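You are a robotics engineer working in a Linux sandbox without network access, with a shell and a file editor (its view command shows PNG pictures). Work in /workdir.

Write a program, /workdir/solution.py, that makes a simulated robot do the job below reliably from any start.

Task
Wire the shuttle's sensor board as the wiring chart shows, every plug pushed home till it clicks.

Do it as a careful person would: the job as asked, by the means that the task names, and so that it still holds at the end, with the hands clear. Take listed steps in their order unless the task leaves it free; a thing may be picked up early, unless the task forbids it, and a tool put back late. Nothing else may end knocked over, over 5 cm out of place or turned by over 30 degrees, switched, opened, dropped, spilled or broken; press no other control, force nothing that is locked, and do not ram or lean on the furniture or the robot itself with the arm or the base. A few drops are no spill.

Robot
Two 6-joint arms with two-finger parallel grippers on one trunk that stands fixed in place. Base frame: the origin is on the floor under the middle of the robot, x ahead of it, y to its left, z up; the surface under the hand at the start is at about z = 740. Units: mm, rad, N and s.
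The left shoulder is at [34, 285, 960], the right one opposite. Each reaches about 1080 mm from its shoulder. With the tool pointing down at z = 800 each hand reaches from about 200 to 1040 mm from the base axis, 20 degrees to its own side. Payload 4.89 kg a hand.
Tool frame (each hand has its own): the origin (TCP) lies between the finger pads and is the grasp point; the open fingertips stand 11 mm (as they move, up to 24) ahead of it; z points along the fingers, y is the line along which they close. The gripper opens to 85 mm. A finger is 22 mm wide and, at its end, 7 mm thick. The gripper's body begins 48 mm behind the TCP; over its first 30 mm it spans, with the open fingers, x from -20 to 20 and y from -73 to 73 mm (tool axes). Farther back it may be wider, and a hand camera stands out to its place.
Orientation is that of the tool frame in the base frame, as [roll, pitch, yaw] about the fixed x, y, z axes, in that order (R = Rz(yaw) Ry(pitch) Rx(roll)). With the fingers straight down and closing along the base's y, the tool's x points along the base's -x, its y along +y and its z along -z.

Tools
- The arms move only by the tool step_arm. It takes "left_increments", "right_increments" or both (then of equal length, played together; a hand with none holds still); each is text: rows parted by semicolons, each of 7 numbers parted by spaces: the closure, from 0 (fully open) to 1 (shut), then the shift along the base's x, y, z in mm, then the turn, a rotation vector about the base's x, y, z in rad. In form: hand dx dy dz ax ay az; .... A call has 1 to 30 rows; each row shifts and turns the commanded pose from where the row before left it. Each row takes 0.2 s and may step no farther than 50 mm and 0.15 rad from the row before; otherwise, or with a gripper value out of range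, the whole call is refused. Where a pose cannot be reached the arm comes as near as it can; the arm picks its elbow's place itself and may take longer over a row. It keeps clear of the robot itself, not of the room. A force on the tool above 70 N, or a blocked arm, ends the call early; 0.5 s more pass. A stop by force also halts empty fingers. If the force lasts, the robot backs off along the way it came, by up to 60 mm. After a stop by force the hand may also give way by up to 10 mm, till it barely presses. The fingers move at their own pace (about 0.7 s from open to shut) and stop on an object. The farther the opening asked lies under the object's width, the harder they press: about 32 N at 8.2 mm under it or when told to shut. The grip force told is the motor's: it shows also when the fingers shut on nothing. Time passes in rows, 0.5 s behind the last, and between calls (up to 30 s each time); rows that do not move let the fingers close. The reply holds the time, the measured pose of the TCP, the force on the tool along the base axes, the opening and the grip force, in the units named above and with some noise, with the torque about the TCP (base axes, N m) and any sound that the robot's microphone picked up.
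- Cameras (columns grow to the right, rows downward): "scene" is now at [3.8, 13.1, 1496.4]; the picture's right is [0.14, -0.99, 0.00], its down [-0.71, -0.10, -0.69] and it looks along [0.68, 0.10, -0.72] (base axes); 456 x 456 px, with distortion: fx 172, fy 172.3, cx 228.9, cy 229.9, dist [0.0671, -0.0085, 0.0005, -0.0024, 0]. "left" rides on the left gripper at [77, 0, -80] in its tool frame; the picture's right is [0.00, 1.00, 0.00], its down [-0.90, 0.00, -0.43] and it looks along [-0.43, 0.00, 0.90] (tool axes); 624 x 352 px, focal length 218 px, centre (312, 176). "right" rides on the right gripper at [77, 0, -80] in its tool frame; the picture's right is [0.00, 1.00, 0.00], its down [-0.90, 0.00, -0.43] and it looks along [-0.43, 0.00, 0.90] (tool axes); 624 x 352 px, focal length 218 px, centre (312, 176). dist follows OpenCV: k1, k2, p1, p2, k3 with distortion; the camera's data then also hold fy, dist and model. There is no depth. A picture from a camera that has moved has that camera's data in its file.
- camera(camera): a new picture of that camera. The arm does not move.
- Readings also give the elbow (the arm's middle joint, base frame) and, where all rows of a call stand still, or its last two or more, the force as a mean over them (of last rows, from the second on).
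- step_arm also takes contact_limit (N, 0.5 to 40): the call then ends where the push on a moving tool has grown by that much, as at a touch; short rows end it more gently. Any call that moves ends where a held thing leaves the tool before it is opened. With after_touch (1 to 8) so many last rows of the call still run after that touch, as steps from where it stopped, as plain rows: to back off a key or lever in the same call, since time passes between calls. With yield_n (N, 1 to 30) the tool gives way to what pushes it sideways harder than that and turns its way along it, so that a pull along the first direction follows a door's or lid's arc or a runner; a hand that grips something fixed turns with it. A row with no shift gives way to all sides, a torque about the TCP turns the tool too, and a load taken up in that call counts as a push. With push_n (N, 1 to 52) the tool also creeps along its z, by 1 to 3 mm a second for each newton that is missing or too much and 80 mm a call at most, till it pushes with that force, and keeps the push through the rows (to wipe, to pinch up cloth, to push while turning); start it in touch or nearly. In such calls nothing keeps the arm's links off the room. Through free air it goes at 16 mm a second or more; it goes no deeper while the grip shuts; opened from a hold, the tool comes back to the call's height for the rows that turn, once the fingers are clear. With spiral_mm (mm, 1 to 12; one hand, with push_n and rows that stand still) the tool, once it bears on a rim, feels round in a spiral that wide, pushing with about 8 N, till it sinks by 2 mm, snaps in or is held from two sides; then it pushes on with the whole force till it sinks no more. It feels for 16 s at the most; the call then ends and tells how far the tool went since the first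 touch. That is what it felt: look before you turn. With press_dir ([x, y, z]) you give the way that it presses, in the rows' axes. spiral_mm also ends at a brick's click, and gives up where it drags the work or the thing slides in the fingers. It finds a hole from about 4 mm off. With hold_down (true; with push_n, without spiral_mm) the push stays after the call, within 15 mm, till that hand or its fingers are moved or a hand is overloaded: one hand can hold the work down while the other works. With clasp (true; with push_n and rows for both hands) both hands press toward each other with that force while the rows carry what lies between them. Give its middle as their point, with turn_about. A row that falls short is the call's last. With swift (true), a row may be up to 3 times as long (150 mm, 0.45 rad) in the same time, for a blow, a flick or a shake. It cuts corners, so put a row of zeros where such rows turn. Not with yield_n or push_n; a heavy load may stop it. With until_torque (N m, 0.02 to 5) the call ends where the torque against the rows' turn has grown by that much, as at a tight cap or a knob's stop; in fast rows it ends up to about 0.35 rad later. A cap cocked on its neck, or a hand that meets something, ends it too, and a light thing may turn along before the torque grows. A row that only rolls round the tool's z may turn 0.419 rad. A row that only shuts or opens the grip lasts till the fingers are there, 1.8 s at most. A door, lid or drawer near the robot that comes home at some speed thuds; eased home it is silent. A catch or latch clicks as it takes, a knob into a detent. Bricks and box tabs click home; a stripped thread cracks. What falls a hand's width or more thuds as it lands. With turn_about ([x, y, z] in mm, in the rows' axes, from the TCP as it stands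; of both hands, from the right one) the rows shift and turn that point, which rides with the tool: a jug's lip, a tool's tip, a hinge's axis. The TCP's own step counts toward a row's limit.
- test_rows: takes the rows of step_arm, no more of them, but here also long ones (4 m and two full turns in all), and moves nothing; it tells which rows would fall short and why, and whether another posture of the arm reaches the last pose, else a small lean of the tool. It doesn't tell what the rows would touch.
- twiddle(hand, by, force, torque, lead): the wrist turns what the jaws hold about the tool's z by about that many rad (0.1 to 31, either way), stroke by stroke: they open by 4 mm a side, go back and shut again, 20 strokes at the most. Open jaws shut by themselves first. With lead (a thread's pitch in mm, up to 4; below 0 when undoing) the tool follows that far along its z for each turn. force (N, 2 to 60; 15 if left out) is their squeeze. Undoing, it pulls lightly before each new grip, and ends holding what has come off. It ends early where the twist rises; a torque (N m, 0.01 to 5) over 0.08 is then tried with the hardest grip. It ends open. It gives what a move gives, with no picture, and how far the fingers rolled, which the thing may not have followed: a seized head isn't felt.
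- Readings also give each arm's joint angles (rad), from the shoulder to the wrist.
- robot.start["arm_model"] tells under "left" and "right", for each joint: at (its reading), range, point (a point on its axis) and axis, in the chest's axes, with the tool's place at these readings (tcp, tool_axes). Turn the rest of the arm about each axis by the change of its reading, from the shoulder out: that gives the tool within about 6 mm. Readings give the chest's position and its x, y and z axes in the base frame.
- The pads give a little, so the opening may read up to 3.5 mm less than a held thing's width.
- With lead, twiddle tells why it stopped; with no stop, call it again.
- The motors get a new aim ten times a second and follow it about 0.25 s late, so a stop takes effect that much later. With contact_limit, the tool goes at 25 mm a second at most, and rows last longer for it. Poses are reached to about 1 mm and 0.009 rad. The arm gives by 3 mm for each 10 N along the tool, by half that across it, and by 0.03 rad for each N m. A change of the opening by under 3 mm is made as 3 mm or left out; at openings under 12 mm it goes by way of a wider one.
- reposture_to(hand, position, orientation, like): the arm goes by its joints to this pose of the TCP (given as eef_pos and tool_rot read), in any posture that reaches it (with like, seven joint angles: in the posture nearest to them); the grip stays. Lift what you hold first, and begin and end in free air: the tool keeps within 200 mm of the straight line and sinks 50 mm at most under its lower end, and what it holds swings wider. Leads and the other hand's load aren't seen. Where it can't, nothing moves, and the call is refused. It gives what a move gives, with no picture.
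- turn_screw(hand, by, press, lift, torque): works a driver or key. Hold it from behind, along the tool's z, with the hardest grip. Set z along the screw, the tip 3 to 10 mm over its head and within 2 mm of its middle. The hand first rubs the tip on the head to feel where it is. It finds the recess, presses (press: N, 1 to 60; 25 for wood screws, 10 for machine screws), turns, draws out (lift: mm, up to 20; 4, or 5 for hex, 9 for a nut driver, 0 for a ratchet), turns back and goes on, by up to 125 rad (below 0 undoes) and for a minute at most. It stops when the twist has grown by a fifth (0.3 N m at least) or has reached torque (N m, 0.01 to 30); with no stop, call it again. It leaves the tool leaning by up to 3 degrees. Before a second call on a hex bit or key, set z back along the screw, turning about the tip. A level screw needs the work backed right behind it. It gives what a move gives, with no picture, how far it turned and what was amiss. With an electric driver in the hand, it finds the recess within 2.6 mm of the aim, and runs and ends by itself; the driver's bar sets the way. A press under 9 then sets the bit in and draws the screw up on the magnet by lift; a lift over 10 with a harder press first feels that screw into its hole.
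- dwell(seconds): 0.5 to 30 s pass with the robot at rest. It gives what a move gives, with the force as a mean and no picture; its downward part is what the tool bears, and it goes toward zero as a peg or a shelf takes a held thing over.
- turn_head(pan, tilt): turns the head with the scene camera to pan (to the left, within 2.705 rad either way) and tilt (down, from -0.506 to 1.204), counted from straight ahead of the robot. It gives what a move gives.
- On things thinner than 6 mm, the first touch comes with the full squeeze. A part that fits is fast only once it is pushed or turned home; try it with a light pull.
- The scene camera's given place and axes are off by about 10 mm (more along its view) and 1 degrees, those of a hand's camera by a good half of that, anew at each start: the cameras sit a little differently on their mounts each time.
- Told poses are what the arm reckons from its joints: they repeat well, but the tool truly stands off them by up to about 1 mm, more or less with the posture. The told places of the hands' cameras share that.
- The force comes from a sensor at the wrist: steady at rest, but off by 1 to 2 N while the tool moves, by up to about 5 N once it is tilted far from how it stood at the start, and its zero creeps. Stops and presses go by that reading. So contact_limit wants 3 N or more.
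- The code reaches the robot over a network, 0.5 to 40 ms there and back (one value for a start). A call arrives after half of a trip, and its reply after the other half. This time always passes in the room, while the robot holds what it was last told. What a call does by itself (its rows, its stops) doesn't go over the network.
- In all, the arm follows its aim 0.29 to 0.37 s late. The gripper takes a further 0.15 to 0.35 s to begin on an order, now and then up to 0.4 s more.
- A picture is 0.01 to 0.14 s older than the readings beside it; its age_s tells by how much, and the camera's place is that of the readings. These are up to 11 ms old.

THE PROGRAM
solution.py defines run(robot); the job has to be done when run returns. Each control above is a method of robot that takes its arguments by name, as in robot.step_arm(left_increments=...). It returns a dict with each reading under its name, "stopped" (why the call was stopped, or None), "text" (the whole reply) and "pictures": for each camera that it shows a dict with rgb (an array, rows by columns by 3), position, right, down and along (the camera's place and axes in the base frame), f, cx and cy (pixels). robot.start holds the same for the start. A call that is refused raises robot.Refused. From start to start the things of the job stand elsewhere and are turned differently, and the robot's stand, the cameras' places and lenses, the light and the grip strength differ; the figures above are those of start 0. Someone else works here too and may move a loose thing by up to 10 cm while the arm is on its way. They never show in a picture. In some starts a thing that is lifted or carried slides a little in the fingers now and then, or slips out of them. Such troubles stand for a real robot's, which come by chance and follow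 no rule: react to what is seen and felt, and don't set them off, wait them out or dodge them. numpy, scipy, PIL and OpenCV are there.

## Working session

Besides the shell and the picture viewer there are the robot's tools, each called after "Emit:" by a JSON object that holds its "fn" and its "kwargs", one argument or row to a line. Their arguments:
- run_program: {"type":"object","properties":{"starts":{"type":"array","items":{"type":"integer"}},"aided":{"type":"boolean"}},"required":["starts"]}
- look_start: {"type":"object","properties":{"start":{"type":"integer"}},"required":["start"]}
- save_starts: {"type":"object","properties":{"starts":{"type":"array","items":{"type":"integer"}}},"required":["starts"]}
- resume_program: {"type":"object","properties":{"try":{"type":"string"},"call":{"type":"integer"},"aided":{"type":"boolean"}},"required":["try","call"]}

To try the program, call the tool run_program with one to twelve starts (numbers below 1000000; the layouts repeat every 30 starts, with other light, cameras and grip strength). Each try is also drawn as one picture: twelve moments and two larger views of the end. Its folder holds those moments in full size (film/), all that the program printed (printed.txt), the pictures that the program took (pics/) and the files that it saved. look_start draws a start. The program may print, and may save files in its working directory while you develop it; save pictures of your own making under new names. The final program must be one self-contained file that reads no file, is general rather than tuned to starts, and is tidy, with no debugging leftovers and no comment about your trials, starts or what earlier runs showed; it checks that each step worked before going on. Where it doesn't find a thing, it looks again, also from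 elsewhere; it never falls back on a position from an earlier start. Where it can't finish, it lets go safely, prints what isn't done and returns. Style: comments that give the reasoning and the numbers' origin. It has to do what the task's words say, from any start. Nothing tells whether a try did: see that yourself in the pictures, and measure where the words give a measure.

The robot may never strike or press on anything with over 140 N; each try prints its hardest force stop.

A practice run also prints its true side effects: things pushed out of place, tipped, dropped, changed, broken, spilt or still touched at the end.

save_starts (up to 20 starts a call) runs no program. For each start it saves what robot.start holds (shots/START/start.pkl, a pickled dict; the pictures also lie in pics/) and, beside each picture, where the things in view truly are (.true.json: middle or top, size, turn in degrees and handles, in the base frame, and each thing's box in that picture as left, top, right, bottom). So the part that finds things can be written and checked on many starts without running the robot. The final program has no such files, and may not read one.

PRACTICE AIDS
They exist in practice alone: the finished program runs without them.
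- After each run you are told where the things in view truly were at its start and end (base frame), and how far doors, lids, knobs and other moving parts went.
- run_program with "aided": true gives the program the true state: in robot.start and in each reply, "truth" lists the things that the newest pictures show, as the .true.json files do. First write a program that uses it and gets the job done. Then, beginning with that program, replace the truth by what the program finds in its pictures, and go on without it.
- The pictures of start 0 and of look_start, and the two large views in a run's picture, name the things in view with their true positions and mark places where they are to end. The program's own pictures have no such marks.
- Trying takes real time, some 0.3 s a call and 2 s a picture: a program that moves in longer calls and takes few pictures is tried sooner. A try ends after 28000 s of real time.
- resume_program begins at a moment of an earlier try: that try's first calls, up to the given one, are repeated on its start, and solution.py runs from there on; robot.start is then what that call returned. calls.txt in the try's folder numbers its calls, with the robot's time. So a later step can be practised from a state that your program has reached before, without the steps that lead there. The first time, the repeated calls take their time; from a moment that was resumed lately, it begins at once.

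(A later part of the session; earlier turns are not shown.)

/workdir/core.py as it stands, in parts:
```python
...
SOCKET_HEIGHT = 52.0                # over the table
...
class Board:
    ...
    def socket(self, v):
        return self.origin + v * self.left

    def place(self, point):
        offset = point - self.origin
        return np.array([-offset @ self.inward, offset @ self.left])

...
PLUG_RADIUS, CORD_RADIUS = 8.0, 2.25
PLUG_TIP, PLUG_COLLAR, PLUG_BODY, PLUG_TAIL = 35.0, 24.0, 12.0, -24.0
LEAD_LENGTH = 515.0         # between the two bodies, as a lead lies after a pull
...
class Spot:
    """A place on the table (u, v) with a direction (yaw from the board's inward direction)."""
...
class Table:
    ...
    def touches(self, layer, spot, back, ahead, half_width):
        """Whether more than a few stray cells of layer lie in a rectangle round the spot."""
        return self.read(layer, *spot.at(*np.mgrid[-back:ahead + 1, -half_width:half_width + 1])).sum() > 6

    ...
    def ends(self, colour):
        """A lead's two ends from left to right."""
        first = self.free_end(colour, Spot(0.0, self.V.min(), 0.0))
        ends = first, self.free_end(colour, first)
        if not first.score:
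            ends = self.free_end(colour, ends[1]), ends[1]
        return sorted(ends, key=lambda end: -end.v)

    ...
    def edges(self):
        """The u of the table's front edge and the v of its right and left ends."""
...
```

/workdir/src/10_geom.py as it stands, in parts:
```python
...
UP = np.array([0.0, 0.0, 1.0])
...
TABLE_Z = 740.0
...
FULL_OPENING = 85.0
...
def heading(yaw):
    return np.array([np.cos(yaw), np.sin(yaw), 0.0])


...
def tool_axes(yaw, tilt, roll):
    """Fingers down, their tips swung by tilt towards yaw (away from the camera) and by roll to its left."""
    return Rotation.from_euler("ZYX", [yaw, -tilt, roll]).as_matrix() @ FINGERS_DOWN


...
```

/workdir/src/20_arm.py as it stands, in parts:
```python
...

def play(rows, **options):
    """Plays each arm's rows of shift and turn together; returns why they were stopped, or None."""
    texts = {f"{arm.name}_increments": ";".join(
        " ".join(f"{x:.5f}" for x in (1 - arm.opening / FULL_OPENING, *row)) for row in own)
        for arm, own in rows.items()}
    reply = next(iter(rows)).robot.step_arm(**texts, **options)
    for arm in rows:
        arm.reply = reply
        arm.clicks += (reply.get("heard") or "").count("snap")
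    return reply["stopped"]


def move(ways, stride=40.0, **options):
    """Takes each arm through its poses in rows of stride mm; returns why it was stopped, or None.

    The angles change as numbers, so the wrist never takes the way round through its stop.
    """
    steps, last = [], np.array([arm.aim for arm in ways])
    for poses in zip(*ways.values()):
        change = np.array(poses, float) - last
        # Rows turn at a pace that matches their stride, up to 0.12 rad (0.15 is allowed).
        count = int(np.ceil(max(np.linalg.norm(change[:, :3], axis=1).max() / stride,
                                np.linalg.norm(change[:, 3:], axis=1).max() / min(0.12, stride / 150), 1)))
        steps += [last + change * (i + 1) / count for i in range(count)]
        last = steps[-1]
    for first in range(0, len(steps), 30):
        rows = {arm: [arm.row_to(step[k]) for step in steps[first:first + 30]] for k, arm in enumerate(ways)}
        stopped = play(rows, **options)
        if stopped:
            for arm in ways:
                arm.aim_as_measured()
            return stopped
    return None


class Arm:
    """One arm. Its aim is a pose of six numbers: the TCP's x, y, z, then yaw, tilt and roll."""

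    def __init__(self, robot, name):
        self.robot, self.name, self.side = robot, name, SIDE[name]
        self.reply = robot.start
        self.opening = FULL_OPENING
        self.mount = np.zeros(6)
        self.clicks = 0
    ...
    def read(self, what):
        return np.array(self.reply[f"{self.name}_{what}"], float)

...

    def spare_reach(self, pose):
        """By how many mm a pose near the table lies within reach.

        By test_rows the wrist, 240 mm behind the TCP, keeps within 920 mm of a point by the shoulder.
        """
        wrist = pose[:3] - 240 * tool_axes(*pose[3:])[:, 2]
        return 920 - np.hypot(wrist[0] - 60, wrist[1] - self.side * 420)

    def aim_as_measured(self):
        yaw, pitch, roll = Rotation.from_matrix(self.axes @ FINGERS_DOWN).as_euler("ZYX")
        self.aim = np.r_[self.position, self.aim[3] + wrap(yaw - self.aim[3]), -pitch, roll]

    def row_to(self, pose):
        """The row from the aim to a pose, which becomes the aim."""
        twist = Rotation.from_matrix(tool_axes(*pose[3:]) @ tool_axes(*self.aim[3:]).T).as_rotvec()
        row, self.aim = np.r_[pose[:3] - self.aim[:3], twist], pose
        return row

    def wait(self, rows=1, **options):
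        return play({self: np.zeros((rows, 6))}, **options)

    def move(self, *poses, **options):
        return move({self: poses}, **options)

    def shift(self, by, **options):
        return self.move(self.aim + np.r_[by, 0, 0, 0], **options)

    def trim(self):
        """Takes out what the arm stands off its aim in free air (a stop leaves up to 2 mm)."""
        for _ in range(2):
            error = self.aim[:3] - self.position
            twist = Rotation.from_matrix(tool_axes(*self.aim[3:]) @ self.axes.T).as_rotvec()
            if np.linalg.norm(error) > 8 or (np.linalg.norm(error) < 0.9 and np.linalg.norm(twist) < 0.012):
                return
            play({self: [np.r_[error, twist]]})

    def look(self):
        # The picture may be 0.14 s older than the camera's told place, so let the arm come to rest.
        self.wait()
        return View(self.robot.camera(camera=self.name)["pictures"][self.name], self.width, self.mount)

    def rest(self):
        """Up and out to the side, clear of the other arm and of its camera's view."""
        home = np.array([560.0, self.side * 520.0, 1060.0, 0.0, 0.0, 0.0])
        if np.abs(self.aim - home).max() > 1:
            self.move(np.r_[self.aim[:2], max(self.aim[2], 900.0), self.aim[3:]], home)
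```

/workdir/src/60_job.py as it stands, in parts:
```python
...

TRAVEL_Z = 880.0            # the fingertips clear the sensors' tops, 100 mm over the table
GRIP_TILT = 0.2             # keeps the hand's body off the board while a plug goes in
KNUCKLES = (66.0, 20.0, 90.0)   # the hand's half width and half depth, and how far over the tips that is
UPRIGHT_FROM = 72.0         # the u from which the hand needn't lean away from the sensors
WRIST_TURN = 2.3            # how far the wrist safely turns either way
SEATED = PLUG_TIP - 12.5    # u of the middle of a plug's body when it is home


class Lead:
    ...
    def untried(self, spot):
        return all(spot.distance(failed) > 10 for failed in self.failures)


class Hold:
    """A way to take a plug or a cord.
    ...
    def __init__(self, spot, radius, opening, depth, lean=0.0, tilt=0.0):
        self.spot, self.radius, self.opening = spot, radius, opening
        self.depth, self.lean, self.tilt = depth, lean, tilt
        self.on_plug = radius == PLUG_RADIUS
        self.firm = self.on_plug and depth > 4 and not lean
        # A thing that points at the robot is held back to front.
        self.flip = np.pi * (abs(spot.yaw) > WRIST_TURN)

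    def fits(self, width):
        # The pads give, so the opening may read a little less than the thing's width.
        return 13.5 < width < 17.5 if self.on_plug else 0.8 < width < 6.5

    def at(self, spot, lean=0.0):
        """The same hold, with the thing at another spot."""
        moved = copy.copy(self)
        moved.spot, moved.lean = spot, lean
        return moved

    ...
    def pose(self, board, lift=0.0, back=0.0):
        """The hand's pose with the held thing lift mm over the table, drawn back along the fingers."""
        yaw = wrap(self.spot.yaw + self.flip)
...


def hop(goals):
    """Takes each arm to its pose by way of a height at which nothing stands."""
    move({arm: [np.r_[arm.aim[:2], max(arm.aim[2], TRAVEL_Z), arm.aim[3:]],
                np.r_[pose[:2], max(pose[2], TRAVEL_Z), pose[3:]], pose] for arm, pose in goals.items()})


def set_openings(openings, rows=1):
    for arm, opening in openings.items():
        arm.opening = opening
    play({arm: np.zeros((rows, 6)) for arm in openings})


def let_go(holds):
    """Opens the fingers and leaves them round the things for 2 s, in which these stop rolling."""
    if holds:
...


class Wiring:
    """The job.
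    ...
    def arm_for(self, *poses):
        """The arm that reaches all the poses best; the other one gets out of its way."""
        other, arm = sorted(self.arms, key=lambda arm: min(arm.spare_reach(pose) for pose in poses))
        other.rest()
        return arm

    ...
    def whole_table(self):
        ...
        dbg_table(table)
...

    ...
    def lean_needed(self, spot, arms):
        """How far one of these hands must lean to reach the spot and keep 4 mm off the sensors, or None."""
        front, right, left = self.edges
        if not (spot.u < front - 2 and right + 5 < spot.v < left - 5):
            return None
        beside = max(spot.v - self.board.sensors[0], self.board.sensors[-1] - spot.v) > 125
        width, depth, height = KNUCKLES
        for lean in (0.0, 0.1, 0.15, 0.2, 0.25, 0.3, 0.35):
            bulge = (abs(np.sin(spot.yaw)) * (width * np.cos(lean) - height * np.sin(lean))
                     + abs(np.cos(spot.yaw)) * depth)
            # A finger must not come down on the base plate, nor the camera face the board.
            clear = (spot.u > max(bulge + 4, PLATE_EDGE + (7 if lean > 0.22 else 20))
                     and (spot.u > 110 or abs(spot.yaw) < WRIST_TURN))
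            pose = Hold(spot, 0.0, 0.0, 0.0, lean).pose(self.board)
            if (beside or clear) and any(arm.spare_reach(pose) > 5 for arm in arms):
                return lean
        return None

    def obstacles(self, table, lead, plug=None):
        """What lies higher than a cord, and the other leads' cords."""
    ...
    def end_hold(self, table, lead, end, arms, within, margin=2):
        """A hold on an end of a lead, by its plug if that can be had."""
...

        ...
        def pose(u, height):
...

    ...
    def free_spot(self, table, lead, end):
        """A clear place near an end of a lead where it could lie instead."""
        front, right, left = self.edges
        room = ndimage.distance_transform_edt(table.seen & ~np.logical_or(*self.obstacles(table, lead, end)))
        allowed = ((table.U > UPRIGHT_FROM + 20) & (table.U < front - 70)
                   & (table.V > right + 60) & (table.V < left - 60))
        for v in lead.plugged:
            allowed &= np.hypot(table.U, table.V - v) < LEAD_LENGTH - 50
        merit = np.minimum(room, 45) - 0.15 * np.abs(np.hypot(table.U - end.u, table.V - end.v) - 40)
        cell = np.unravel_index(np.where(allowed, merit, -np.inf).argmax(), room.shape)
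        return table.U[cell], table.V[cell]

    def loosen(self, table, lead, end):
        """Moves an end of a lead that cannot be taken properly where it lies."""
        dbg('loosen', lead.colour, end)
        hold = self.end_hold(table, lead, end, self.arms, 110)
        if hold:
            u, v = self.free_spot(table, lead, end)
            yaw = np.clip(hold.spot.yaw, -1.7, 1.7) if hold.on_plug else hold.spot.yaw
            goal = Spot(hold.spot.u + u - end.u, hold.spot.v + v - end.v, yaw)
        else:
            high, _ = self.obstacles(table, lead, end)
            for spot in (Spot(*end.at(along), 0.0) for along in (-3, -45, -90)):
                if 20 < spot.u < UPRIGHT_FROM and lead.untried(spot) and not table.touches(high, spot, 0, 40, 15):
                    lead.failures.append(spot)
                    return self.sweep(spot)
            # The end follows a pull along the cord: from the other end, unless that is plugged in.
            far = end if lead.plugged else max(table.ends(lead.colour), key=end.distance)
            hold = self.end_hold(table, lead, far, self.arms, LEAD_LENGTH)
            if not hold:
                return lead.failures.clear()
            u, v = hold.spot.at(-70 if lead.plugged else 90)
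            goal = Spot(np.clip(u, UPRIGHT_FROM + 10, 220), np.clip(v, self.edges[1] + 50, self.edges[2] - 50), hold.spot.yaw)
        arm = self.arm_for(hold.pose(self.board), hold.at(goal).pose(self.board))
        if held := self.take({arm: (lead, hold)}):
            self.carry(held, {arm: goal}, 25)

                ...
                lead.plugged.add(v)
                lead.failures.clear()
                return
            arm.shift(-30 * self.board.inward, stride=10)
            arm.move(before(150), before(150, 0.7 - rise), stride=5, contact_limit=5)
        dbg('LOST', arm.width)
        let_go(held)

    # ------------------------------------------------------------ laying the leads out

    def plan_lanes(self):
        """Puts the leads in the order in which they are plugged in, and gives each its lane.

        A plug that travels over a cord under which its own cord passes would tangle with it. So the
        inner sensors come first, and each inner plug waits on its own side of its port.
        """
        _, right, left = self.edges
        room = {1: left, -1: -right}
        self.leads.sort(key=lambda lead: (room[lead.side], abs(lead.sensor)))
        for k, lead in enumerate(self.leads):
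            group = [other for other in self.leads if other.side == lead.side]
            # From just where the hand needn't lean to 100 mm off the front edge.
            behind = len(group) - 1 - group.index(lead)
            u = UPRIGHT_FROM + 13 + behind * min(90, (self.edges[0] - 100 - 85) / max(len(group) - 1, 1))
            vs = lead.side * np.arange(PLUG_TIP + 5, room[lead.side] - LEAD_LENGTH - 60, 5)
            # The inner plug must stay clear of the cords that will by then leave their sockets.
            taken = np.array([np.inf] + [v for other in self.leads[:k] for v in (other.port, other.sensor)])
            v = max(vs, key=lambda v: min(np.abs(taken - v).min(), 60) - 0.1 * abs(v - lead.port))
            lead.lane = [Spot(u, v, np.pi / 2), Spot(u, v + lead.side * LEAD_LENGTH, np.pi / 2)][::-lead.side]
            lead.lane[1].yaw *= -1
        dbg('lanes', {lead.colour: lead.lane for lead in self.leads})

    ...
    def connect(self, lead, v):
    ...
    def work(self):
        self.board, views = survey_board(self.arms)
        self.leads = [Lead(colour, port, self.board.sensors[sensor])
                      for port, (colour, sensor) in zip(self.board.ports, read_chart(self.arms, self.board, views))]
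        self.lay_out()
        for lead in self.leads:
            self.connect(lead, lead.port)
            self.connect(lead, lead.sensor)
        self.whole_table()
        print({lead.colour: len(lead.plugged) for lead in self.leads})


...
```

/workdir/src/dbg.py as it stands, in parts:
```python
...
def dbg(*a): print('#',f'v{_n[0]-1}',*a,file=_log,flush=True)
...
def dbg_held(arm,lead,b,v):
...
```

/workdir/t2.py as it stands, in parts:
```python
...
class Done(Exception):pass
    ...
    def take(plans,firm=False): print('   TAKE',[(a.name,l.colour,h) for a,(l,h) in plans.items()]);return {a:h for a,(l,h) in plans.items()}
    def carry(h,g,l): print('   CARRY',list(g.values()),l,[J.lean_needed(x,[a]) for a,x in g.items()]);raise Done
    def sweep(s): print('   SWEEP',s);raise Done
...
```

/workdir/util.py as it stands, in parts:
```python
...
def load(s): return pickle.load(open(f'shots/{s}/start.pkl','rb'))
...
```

```bash
cd /workdir; python - <<'E'
from dev import *
d='runs/014_start19'
for n in range(96,126):
    try: q=pickle.load(open(f'{d}/v{n:03d}.pkl','rb'))
    except: break
    print(n,q['t'],[(np.round(t['centre'],1).tolist()) for t in q['truth'] or [] if t['name']=='white plug' and t['centre'][2]>780])
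print([t for t in q['truth'] if t['name']=='white plug'][:1])
E
grep -B8 -A3 'SPIRAL' runs/014_start19/log.txt | cut -c1-250; grep -h 'held off' runs/014_start*/log.txt | sed 's/.*off //' | tr -d '[]' | python -c "
import sys,numpy as np
a=np.array([l.split() for l in sys.stdin],float);print(a.mean(0),a.std(0),a.min(0),a.max(0))"
```

```text
96 855.6 []
97 868.7 [[853.0, 59.0, 793.0]]
98 883.2 [[873.0, 59.0, 792.0]]
99 889.8 [[873.0, 59.0, 792.0]]
100 908.0 [[873.0, 59.0, 792.0]]
101 914.5 [[873.0, 59.0, 792.0]]
102 928.5 [[873.0, 59.0, 792.0], [855.0, -151.0, 791.0]]
103 952.3 [[873.0, 59.0, 792.0], [873.0, -150.0, 792.0]]
104 959.0 [[873.0, 59.0, 792.0], [873.0, -150.0, 792.0]]
105 981.1 [[871.0, 59.0, 791.0], [873.0, -150.0, 792.0]]
106 987.9 [[871.0, 59.0, 791.0], [873.0, -150.0, 792.0]]
107 1007.2 [[871.0, 59.0, 791.0], [873.0, -150.0, 792.0]]
108 1014.2 [[871.0, 59.0, 791.0], [873.0, -150.0, 792.0]]
109 1025.9 [[871.0, 59.0, 791.0], [873.0, -150.0, 792.0]]
110 1041.8 [[871.0, 59.0, 791.0], [873.0, -150.0, 792.0]]
111 1048.4 [[871.0, 59.0, 791.0], [873.0, -150.0, 792.0]]
112 1061.3 [[871.0, 59.0, 791.0], [873.0, -150.0, 792.0]]
113 1071.9 [[871.0, 59.0, 791.0], [873.0, -150.0, 792.0]]
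114 1072.8 [[871.0, 59.0, 791.0], [873.0, -150.0, 792.0]]
115 1076.4 [[871.0, 59.0, 791.0], [873.0, -150.0, 792.0]]
116 1077.2 [[871.0, 59.0, 791.0], [873.0, -150.0, 792.0]]
[{'name': 'white plug', 'centre': [871.0, 59.0, 791.0], 'size': [16.0, 16.0, 60.0], 'yaw': -49.0, 'tilt': 91, 'foot_top_z': [783.0, 800.0]}]
819.9 right 1  aim [ 709.79 -226.36  767.06   -1.46    0.2     0.  ] at [710.2, -225.7, 766.7] F [0.5, -0.5, 0.4] w 15.7  
825.7 right 26  aim [846.68 -50.92 811.53   0.     0.2    0.  ] at [847.0, -50.7, 812.0] F [-0.1, -0.1, -0.1] w 15.7  
826.5 right 1  aim [846.68 -50.92 811.53   0.     0.2    0.  ] at [846.9, -50.8, 811.8] F [0.0, 0.0, -0.1] w 15.7  
# v94 held off [-2.5 -0.1 -0.5]
829.5 right 17 {'contact_limit': 20} aim [871.18 -50.9  811.53   0.     0.2    0.  ] at [855.1, -50.1, 811.1] F [-0.5, -0.1, 0.0] w 15.7 stopped in row 12 (right hand): the force on the tool changed by as much as was asked; the commanded pose now  
# v94 pushed green -190 0 [-8.08   0.809 -0.428] [-0.5 -0.1  0. ]
830.5 right 2  aim [846.68 -50.92 811.53   0.     0.2    0.  ] at [847.1, -51.4, 811.9] F [0.1, 0.3, 0.2] w 15.7  
837.6 right 3 {'push_n': 28, 'spiral_mm': 6} aim [846.68 -50.92 811.53   0.     0.2    0.  ] at [870.4, -50.0, 812.0] F [-1.5, 0.5, 0.1] w 15.7 stopped in row 3 (right hand): it sank and bears again, or is held from two sides; the commanded pose is n
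# v94 SPIRAL green -190.08794507853938 1 [7.22  0.909 0.472] [-1.5  0.5  0.1]
838.8 right 1  aim [870.4  -50.   812.     0.     0.04  -0.  ] at [870.5, -49.8, 811.2] F [0.0, 0.2, 0.1] w 25.5  
840.2 right 4  aim [860.4  -50.01 862.     0.     0.04  -0.  ] at [861.2, -50.1, 861.6] F [0.2, 0.2, 0.0] w 25.5  
844.0 right 16  aim [ 560. -520. 1060.    0.    0.    0.] at [560.2, -519.6, 1060.6] F [0.5, 0.4, 0.6] w 25.5  
--
926.8 right 27  aim [ 846.75 -150.75  811.53    0.      0.2     0.  ] at [847.4, -149.4, 811.6] F [0.3, 0.0, 0.3] w 15.7  
927.6 right 1  aim [ 846.75 -150.75  811.53    0.      0.2     0.  ] at [846.5, -150.9, 811.5] F [0.2, -0.1, 0.1] w 15.7  
928.5 right 1  aim [ 846.75 -150.75  811.53    0.      0.2     0.  ] at [846.5, -150.8, 811.4] F [0.4, -0.1, -0.1] w 15.7  
# v102 held off [-0.6 -0.3 -1.5]
932.1 right 17 {'contact_limit': 20} aim [ 871.25 -150.74  811.53    0.      0.2     0.  ] at [862.4, -150.2, 810.3] F [5.8, 1.3, -1.5] w 15.7 stopped in row 15 (right hand): the force on the tool changed by as much as was asked; the commanded pose n
# v102 pushed white -290 0 [-0.847  0.544 -1.228] [ 5.8  1.3 -1.5]
933.6 right 4  aim [ 846.75 -150.75  811.53    0.      0.2     0.  ] at [845.3, -151.4, 812.8] F [0.3, -0.2, -0.1] w 15.7  
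940.7 right 3 {'push_n': 28, 'spiral_mm': 6} aim [ 846.75 -150.75  811.53    0.      0.2     0.  ] at [868.2, -149.6, 813.3] F [-1.4, 0.0, 0.0] w 15.7 stopped in row 3 (right hand): it sank and bears again, or is held from two sides; the commanded po
# v102 SPIRAL white -289.9229050257832 1 [4.953 1.144 1.772] [-1.4  0.   0. ]
941.9 right 1  aim [ 868.2  -149.6   813.3    -0.      0.04   -0.02] at [868.2, -149.6, 813.3] F [0.2, 0.5, 0.1] w 26.0  
943.3 right 4  aim [ 858.2  -149.61  863.3    -0.      0.04   -0.02] at [858.8, -149.8, 863.0] F [0.5, -0.2, 0.3] w 26.0  
946.7 right 14  aim [ 560. -520. 1060.    0.    0.    0.] at [560.3, -520.6, 1059.8] F [0.6, -0.1, 0.2] w 26.0  
[-3.06779661  0.09491525  0.0779661 ] [1.17161929 0.43234627 0.54120637] [-6.  -1.  -1.5] [-0.2  1.2  1.2]
```

```bash
cd /workdir; cp -r src src_v3
python - <<'E'
import re
p='src/20_arm.py';s=open(p).read()
s=s.replace('''        stopped = play(rows, **options)
        if stopped:
            for arm in ways:
                arm.aim_as_measured()
            return stopped
    return None
''','''        stopped = play(rows, **options)
        # A row that cannot be reached ends the call without a stop. A hard push gives 8 mm at most.
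        if stopped or any(np.linalg.norm(arm.aim[:3] - arm.position) > 12 for arm in ways):
            for arm in ways:
                arm.aim_as_measured()
            return stopped or "fell short"
    return None
''')
a=s.index('    def spare_reach');b=s.index('    def aim_as_measured')
s=s[:a]+'''    def spare_reach(self, pose):
        """By how many mm the upper arm and forearm, 817 mm together, are longer than a pose needs.

        By the arm's model they swing in an upright plane through the shoulder. The wrist lies 242 mm
        behind the TCP, 134 mm inward of that plane and, square to the tool, 100 mm beyond the forearm.
        """
        along = tool_axes(*pose[3:])[:, 2]
        wrist = pose[:3] - 242 * along - [60, self.side * 420, 960]
        outward = heading(np.arctan2(wrist[1], wrist[0]) + self.side * np.arcsin(134 / np.hypot(*wrist[:2])))
        link = np.array([-along[2], along @ outward])
        return 817 - np.linalg.norm([wrist @ outward, wrist[2]] - 100 * link / np.linalg.norm(link))

    def reaches(self, pose):
        """The spare reach at a pose or on the way to it from above, whichever is less."""
        return min(self.spare_reach(pose), self.spare_reach(raised(pose)))

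'''+s[b:]
s=s.replace('''if np.linalg.norm(error) > 8 or (np.linalg.norm(error) < 0.9 and np.linalg.norm(twist) < 0.012):''','''if np.linalg.norm(error) > 14 or (np.linalg.norm(error) < 0.9 and np.linalg.norm(twist) < 0.012):''')
s=s.replace('''def play(rows''','''TRAVEL_Z = 880.0            # the fingertips clear the sensors' tops, 100 mm over the table


def raised(pose):
    return np.r_[pose[:2], max(pose[2], TRAVEL_Z), pose[3:]]


def play(rows''')
s=s.replace('''class Arm:''','''def hop(goals):
    """Takes each arm to its pose by way of a height at which nothing stands; False if it didn't get there."""
    for _ in range(2):
        if not move({arm: [raised(arm.aim), raised(pose), pose] for arm, pose in goals.items()}):
            return True
        # Drawn up and in towards its shoulder, a hand has more room and more reach.
        for arm in goals:
            arm.shift(15 * UP - 40 * heading(np.arctan2(arm.aim[1] - arm.side * 420, arm.aim[0])))
    return False


class Arm:''')
s=s.replace('''            self.move(np.r_[self.aim[:2], max(self.aim[2], 900.0), self.aim[3:]], home)''','''            hop({self: home})''')
open(p,'w').write(s)

p='src/60_job.py';s=open(p).read()
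s=s.replace('''TRAVEL_Z = 880.0            # the fingertips clear the sensors' tops, 100 mm over the table
''','')
a=s.index('def hop(goals)');b=s.index('def set_openings')
s=s[:a]+s[b:]
s=s.replace('min(arm.spare_reach(pose) for pose in poses)','min(map(arm.reaches, poses))')
s=s.replace('any(arm.spare_reach(pose) > 5 for arm in arms)','any(arm.reaches(pose) > 5 for arm in arms)')
s=s.replace('self.firm = self.on_plug and depth > 4 and not lean','self.firm = self.on_plug and depth > 2.9')
open(p,'w').write(s)
E
./build.sh; python - <<'E'
from dev import *
class R: start=pickle.load(open('shots/0/start.pkl','rb'))
r=Arm(R,'right');l=Arm(R,'left')
for z in (765,805,845,867,880): print(z,r.spare_reach(np.r_[743.2,186.1,z,-1.57,0,0]))
for y in (-60,140):
  for u,v in ((85,20),(100,20),(175,75),(85,40)):
    print(y,u,v,[round(r.reaches(np.r_[890-u,y+v,765,-1.57,0,ln]+np.r_[-19*np.sin(ln),0,0,0,0,0])) for ln in (0,.1,.2,.3)])
  for u,v in ((85,-135),(144,-60),(203,-60)):
    print(y,u,v,[round(l.reaches(np.r_[890-u,y+v,765,1.57,0,-ln]+np.r_[-19*np.sin(ln),0,0,0,0,0])) for ln in (0,.1,.2,.3)])
print(r.spare_reach(np.r_[725,-30,970,0,0,0]),l.spare_reach(np.r_[725,70,970,0,0,0]),r.spare_reach(np.r_[866,0,811,0,.2,0]),r.spare_reach(np.r_[866,0,880,0,.2,0]))
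E
grep -h 'carried' runs/014_start19/log.txt | cut -c1-120;  grep -h 'take' runs/014_start19/log.txt | cut -c1-120 | head -24
```

```text
765 12.208772390816534
805 8.885577386038449
845 3.606540451242381
867 -0.11744568127812727
880 -2.5876524427978893
-60 85 20 [74, 98, 122, 145]
-60 100 20 [87, 111, 135, 158]
-60 175 75 [123, 146, 169, 190]
-60 85 40 [64, 89, 113, 135]
-60 85 -135 [-55, -34, -13, 6]
-60 144 -60 [37, 59, 80, 100]
-60 203 -60 [82, 103, 124, 143]
140 85 20 [-33, -11, 9, 29]
140 100 20 [-21, 0, 21, 41]
140 175 75 [-2, 18, 37, 55]
140 85 40 [-45, -24, -3, 16]
140 85 -135 [57, 82, 105, 127]
140 144 -60 [143, 168, 193, 216]
140 203 -60 [195, 220, 244, 267]
111.284008912084 129.69705374317437 55.9681317664207 46.59875390119021
# v18 carried [(140,-104,1.59), (129,-572,-1.55)] None [3.1, 15.1]
# v24 carried [(232,594,1.57), (222,-668,-1.57)] None [15.7, 15.7]
# v30 carried [(123,462,1.63), (93,-52,-1.51)] None [15.7, 15.7]
# v36 carried [(85,-135,1.57), (85,-650,-1.57)] None [15.7, 15.7]
# v42 carried [(175,590,1.57), (175,75,-1.57)] None [15.7, 15.7]
# v48 carried [(144,-80,1.57), (144,-595,-1.57)] None [16.0, 15.7]
# v54 carried [(225,543,1.57), (225,28,-1.57)] None [15.7, 15.7]
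# v60 carried [(203,-60,1.57), (203,-575,-1.57)] None [15.1, 15.7]
# v66 carried [(85,555,1.57), (85,40,-1.57)] None [15.7, 15.7]
# v80 carried [(113,82,-1.41)] None [3.1]
# v91 carried [(177,-367,-1.46)] None [16.0]
# v99 carried [(154,-515,-1.43)] None [16.0]
# v104 carried [(122,-31,1.47)] None [15.7]
# v106 carried [(142,-133,1.42)] None [2.8]
# v17 take yellow cord(64,196,1.61)/d0.6r0.10 -> cord(65,196,1.64)/d0.6r0.10
# v18 take yellow plug(212,-175,-3.01)/d2.7r0.00 -> plug(209,-174,-3.01)/d2.7r0.00
# v23 take red plug(234,247,1.61)/d7.0r0.00 -> plug(234,247,1.61)/d7.0r0.00
# v24 take blue plug(221,-362,-1.53)/d7.0r0.00 -> plug(222,-366,-1.54)/d7.0r0.00
# v29 take green plug(78,326,1.51)/d7.0r0.00 -> plug(79,331,1.54)/d7.0r0.00
# v30 take green plug(91,-186,-1.57)/d7.0r0.00 -> plug(92,-187,-1.60)/d7.0r0.00
# v35 take red plug(236,594,1.56)/d7.0r0.00 -> plug(236,594,1.56)/d7.0r0.00
# v36 take red plug(205,77,-1.51)/d7.0r0.00 -> plug(206,76,-1.51)/d7.0r0.00
# v41 take yellow plug(144,-60,1.60)/d7.0r0.00 -> plug(145,-59,1.61)/d7.0r0.00
# v42 take yellow plug(128,-579,-1.57)/d7.0r0.00 -> plug(129,-579,-1.58)/d7.0r0.00
# v47 take white plug(46,113,1.52)/d1.7r0.30 -> plug(47,115,1.55)/d2.5r0.25
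# v48 take white plug(54,-403,-1.61)/d3.4r0.20 -> plug(55,-404,-1.62)/d3.4r0.20
# v53 take blue plug(196,-151,1.50)/d7.0r0.00 -> plug(196,-149,1.50)/d7.0r0.00
# v54 take blue plug(222,-668,-1.56)/d7.0r0.00 -> plug(222,-667,-1.56)/d7.0r0.00
# v59 take green plug(124,460,1.61)/d7.0r0.00 -> plug(125,462,1.61)/d7.0r0.00
# v60 take green plug(94,-49,-1.46)/d7.0r0.00 -> plug(95,-53,-1.48)/d7.0r0.00
# v65 take blue plug(223,544,1.57)/d7.0r0.00 -> plug(223,545,1.57)/d7.0r0.00
# v66 take blue plug(222,26,-1.56)/d7.0r0.00 -> plug(223,26,-1.56)/d7.0r0.00
# v72 take yellow plug(173,75,-1.63)/d4.8r0.00 -> plug(174,70,-1.64)/d4.8r0.00
# v75 take yellow plug(155,515,1.52)/d4.8r0.00 -> plug(155,519,1.52)/d4.8r0.00
# v78 take blue plug(80,39,-1.53)/d4.8r0.00 -> cord(81,82,-1.53)/d1.6r0.00
# v80 take blue cord(87,112,-1.41)/d1.6r0.00 -> cord(86,113,-1.43)/d1.6r0.00
# v82 take blue plug(98,7,-1.42)/d4.8r0.00 -> plug(99,2,-1.43)/d4.8r0.00
# v85 take blue plug(95,441,1.35)/d4.8r0.00 -> plug(94,445,1.36)/d4.8r0.00
```

```bash
cd /workdir; python - <<'E'
p='src/60_job.py';s=open(p).read()
def rep(a,b):
    global s
    assert s.count(a)==1,(s.count(a),a)
    s=s.replace(a,b)
rep('''        for v in lead.plugged:
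            allowed &= np.hypot(table.U, table.V - v) < LEAD_LENGTH - 50
''','''        for v in lead.plugged:
            allowed &= np.hypot(table.U, table.V - v) < LEAD_LENGTH - 50
        # The hand must not cross a cord on its way down from a socket.
        for v in (v for other in self.leads if other is not lead for v in other.plugged):
            allowed &= (table.V - v) * (end.v - v) > 0
''')
a=s.index('    def loosen(');b=s.index('    # ------------------------------------------------------------ laying')
s=s[:a]+'''    def shift_end(self, lead, hold, goal):
        arm = self.arm_for(hold.pose(self.board), hold.at(goal).pose(self.board))
        if held := self.take({arm: (lead, hold)}):
            self.carry(held, {arm: goal}, 25)

    def haul_in(self, lead, hold):
        """Brings back the free half of a lead that hangs from its socket over the front edge.

        The edge is at about the lead's middle. Raised 200 mm and drawn in, that place stays within
        the cord's reach from the socket, and the plug comes up over the edge.
        """
        dbg('haul in', lead.colour, hold)
        anchor, = lead.plugged
        side = lead.side if abs(hold.spot.yaw) > WRIST_TURN else np.sign(hold.spot.yaw)
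        high, goal = (Spot(120, anchor + side * v, side * np.pi / 2) for v in (120, 190))
        arm = self.arm_for(hold.pose(self.board), hold.at(goal).pose(self.board))
        if held := self.take({arm: (lead, hold)}):
            hold = held[arm]
            arm.move(hold.at(Spot(*hold.spot.at(-30), hold.spot.yaw)).pose(self.board, 30),
                     hold.at(high).pose(self.board, 200), stride=8, contact_limit=8)
            self.carry({arm: hold.at(high)}, {arm: goal}, 40)

    def loosen(self, table, lead, end):
        """Moves an end of a lead that cannot be taken properly where it lies."""
        dbg('loosen', lead.colour, end)
        front, right, left = self.edges
        if hold := self.end_hold(table, lead, end, self.arms, 110):
            if lead.plugged and not end.score and end.u > front - 15:
                return self.haul_in(lead, hold)
            u, v = self.free_spot(table, lead, end)
            yaw = np.clip(hold.spot.yaw, -1.7, 1.7) if hold.on_plug else hold.spot.yaw
            return self.shift_end(lead, hold, Spot(hold.spot.u + u - end.u, hold.spot.v + v - end.v, yaw))
        high, _ = self.obstacles(table, lead, end)
        for spot in (Spot(*end.at(along), 0.0) for along in (-3, -45, -90)):
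            if 20 < spot.u < UPRIGHT_FROM and lead.untried(spot) and not table.touches(high, spot, 0, 40, 15):
                lead.failures.append(spot)
                return self.sweep(spot)
        # The end follows a pull along the cord: from the other end, unless that is plugged in.
        far = end if lead.plugged else max(table.ends(lead.colour), key=end.distance)
        if not (hold := self.end_hold(table, lead, far, self.arms, LEAD_LENGTH)):
            return lead.failures.clear()
        # Where the table has no room left for a pull, the cord is stiff enough for a push.
        room = min(far.v - right, left - far.v) - 50
        u, v = hold.spot.at(min(room, 90) if room > 30 and not lead.plugged else -70)
        self.shift_end(lead, hold, Spot(np.clip(u, UPRIGHT_FROM + 20, front - 80), v, hold.spot.yaw))

    def before_socket(self, hold, u, v, lift=0.0):
        """The hand's pose with the held plug u mm before the socket at v, and lift mm higher than that."""
        return hold.at(Spot(u, v, 0.0)).pose(self.board, self.board.origin[2] - TABLE_Z - PLUG_RADIUS + lift)

    def push(self, arm, hold, v):
        """Pushes the held plug into its socket; whether it came up against something.

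        The catch takes some 14 N; the arm's give lets the force grow gently beyond the seat.
        """
        arm.clicks = 0
        stopped = arm.move(self.before_socket(hold, SEATED - 8, v), stride=1.5, contact_limit=20)
        dbg('pushed', round(v), arm.clicks, arm.position - self.before_socket(hold, SEATED, v)[:3], arm.force, bool(stopped))
        return bool(stopped) or arm.force @ self.board.inward < -10

    def leave_socket(self, arm):
        set_openings({arm: SOCKET_OPENING})
        arm.shift(50 * UP - 10 * self.board.inward, stride=15)

    def plug_in(self, lead, hold, v):
        """Takes a plug and pushes it home in the socket at v."""
        arm = self.arm_for(hold.pose(self.board), self.before_socket(hold, SEATED, v))
        if not (held := self.take({arm: (lead, hold)}, firm=True)):
            return
        hold = held[arm]
        ready = self.before_socket(hold, PLUG_TIP + 4, v)
        # It travels 30 mm higher than the sockets, so that it passes over the cords that leave them.
        # The first plug turns well in front, or its cord would sweep the waiting leads to the board.
        arm.move(hold.pose(self.board, SOCKET_HEIGHT + 22), self.before_socket(hold, 90 if lead.plugged else 150, v, 30),
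                 self.before_socket(hold, PLUG_TIP + 20, v), ready, stride=15)
        arm.trim()
        if hold.fits(arm.width):
            dbg_held(arm, lead, self.board, v)
            self.push(arm, hold, v)
            if not arm.clicks:
                arm.move(ready, stride=5)
                arm.wait(3, push_n=28, spiral_mm=6, press_dir=self.board.inward.tolist())
                arm.aim_as_measured()
                dbg('SPIRAL', lead.colour, v, arm.clicks, arm.position - ready[:3], arm.force)
            if arm.clicks:
                lead.plugged.add(v)
                lead.failures.clear()
                return self.leave_socket(arm)
            arm.shift(-30 * self.board.inward, stride=10)
            arm.move(self.before_socket(hold, 150, v), hold.at(Spot(150, v, 0.0)).pose(self.board, 1.0),
                     stride=5, contact_limit=5)
        dbg('LOST', arm.width)
        let_go(held)

    def press_home(self, v):
        """Grips the plug in the socket at v again and pushes it; whether there is one and it is home."""
        hold = Hold(Spot(SEATED, v, 0.0), PLUG_RADIUS, SOCKET_OPENING, 6.0, tilt=GRIP_TILT)
        arm = self.arm_for(self.before_socket(hold, SEATED, v))
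        # A plug that stands far out takes more than one stroke.
        for _ in range(3):
            arm.opening = hold.opening
            hop({arm: self.before_socket(hold, SEATED + 2, v, 25)})
            arm.trim()
            if not arm.move(self.before_socket(hold, SEATED + 2, v), stride=4, contact_limit=5):
                set_openings({arm: 0.0})
            there = hold.fits(arm.width)
            home = there and (self.push(arm, hold, v) or arm.clicks > 0)
            dbg('press', round(v), there, home, arm.width, 'CLICK' * arm.clicks)
            self.leave_socket(arm)
            if home or not there:
                break
        return home

'''+s[b:]
rep('''SEATED = PLUG_TIP - 12.5    # u of the middle of a plug's body when it is home
''','''SEATED = PLUG_TIP - 12.5    # u of the middle of a plug's body when it is home
SOCKET_OPENING = 26.0       # clears a seated plug by 5 mm, and its neighbours by 12
''')
rep('''u = UPRIGHT_FROM + 13 + behind * min(90, (self.edges[0] - 100 - 85) / max(len(group) - 1, 1))
            vs = lead.side * np.arange(PLUG_TIP + 5, room''','''u = UPRIGHT_FROM + 23 + behind * min(90, (self.edges[0] - 98 - 95) / max(len(group) - 1, 1))
            vs = lead.side * np.arange(20, room''')
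rep('- 0.1 * abs(v - lead.port))','- 0.1 * abs(v))')
rep('''        for lead in self.leads:
            self.connect(lead, lead.port)
            self.connect(lead, lead.sensor)
        self.whole_table()
''','''        for _ in range(3):
            for lead in self.leads:
                self.connect(lead, lead.port)
                self.connect(lead, lead.sensor)
            # A brush against a cord can unlatch its plug, so each one is tried once more at the end.
            for v, lead in sorted(((v, lead) for lead in self.leads for v in lead.plugged), key=lambda pair: pair[0]):
                if not self.press_home(v):
                    lead.plugged.remove(v)
            if all(len(lead.plugged) == 2 for lead in self.leads):
                break
        self.whole_table()
''')
open(p,'w').write(s)
E
cat >> src/dbg.py <<'E'
_work=Wiring.work
def _dwork(self):
    try: _work(self)
    finally:
        out={}
        for v in (300,0,-300):
            arm=self.arm_for(self.board.pose(120,v,930));arm.opening=FULL_OPENING;hop({arm:self.board.pose(120,v,930)})
            for t in arm.look().truth or []:
                if 'plug' in t['name']:
                    u,vv=self.board.place(np.array(t['centre']));out[t['name'][0],round(vv/10)*10]=(round(u),int(t['centre'][2]),t['tilt'])
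        dbg('FINAL',len(out),{k:x for k,x in out.items() if not (x[0]<=18 and x[1]==792)})
Wiring.work=_dwork
E
cat > summ.sh <<'E'
#!/bin/bash
# summ.sh RUN : short summary of each try in a run
for d in runs/$1_start*; do echo -n "== ${d#*_start} lifts $(grep -c 'carried' $d/log.txt): "; grep -E '^# v[0-9]+ (connect|loosen|sweep|GRIP|LOST|SPIRAL|HEARD|pull|haul|FINAL|press.*(CLICK|False))' $d/log.txt | sed -E 's/^# v[0-9]+ //; s/connect (.)[a-z]* -?[0-9]+ \((-?[0-9]+),(-?[0-9]+)[^)]*\).*/\1\2/; s/loosen (.)[a-z]* .*/L\1/; s/(SPIRAL) .*/\1/; s/pull apart.*/PA/' | tr '\n' ' '; echo; done
E
chmod +x summ.sh; ./build.sh src/dbg.py; python t2.py 0 2>&1 | tail -5; ./summ.sh 014 | cut -c1-400
```

```text
   lanes {'yellow': [(185,535,1.57), (185,20,-1.57)], 'blue': [(95,535,1.57), (95,20,-1.57)], 'green': [(205,-60,1.57), (205,-575,-1.57)], 'white': [(150,-60,1.57), (150,-575,-1.57)], 'red': [(95,-135,1.57), (95,-650,-1.57)]}
   covers {} movers {'green': 3}
   TAKE [('left', 'green', plug(108,243,1.57)/d7.0r0.00), ('right', 'green', plug(99,-274,-1.53)/d7.0r0.00)]
   CARRY [(135,541,1.62), (111,27,-1.52)] 80 [0.0, 0.0]
   t 3.507432699203491
== 0 lifts 8: y177 y161 b81 b81 Lb b105 b101 g206 g172 w114 w185 r87 r33 Lr r81 
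== 1 lifts 15: PA y170 y159 b61 Lb b81 b34 Lb b81 g209 g193 w116 w222 r70 Lr r88 r88 Lr r136 r199 
== 12 lifts 11: y174 y174 b85 b85 Lb b104 b100 g202 g228 w139 w147 r86 r35 Lr r82 
== 19 lifts 14: PA y173 y155 b80 b80 Lb b98 b95 g199 g148 Lg g179 SPIRAL w95 w118 Lw w153 SPIRAL r66 Lr r122 Lr r139 r118 
== 22 lifts 5: Lr Lr Lr Lr Lr GRIP FAILED None [0.0] GRIP FAILED None [0.0] GRIP FAILED None [0.0] GRIP FAILED None [0.0] GRIP FAILED None [0.0] Lr GRIP FAILED None [0.0] GRIP FAILED None [0.0] GRIP FAILED None [0.0] GRIP FAILED None [0.0] GRIP FAILED None [0.0] Lr GRIP FAILED None [0.0] GRIP FAILED None [0.0] GRIP FAILED None [0.0] GRIP FAILED None [0.0] GRIP FAILED None [0.0] Lg Lw sweep (38,360
== 24 lifts 22: PA y176 y103 Ly y145 b50 Lb b50 Lb sweep (48,138,0.00) b47 Lb b89 b94 g200 g155 w87 Lw w95 Lw w117 Lw w153 w307 Lw w307 Lw w307 Lw w307 Lw w307 Lw w307 Lw w307 Lw w307 Lw r76 r85 
== 5 lifts 11: PA Ly sweep (43,-309,0.00) PA y174 y136 b56 Lb b90 b82 g203 g270 w109 w105 r104 r51 Lr r93 
```

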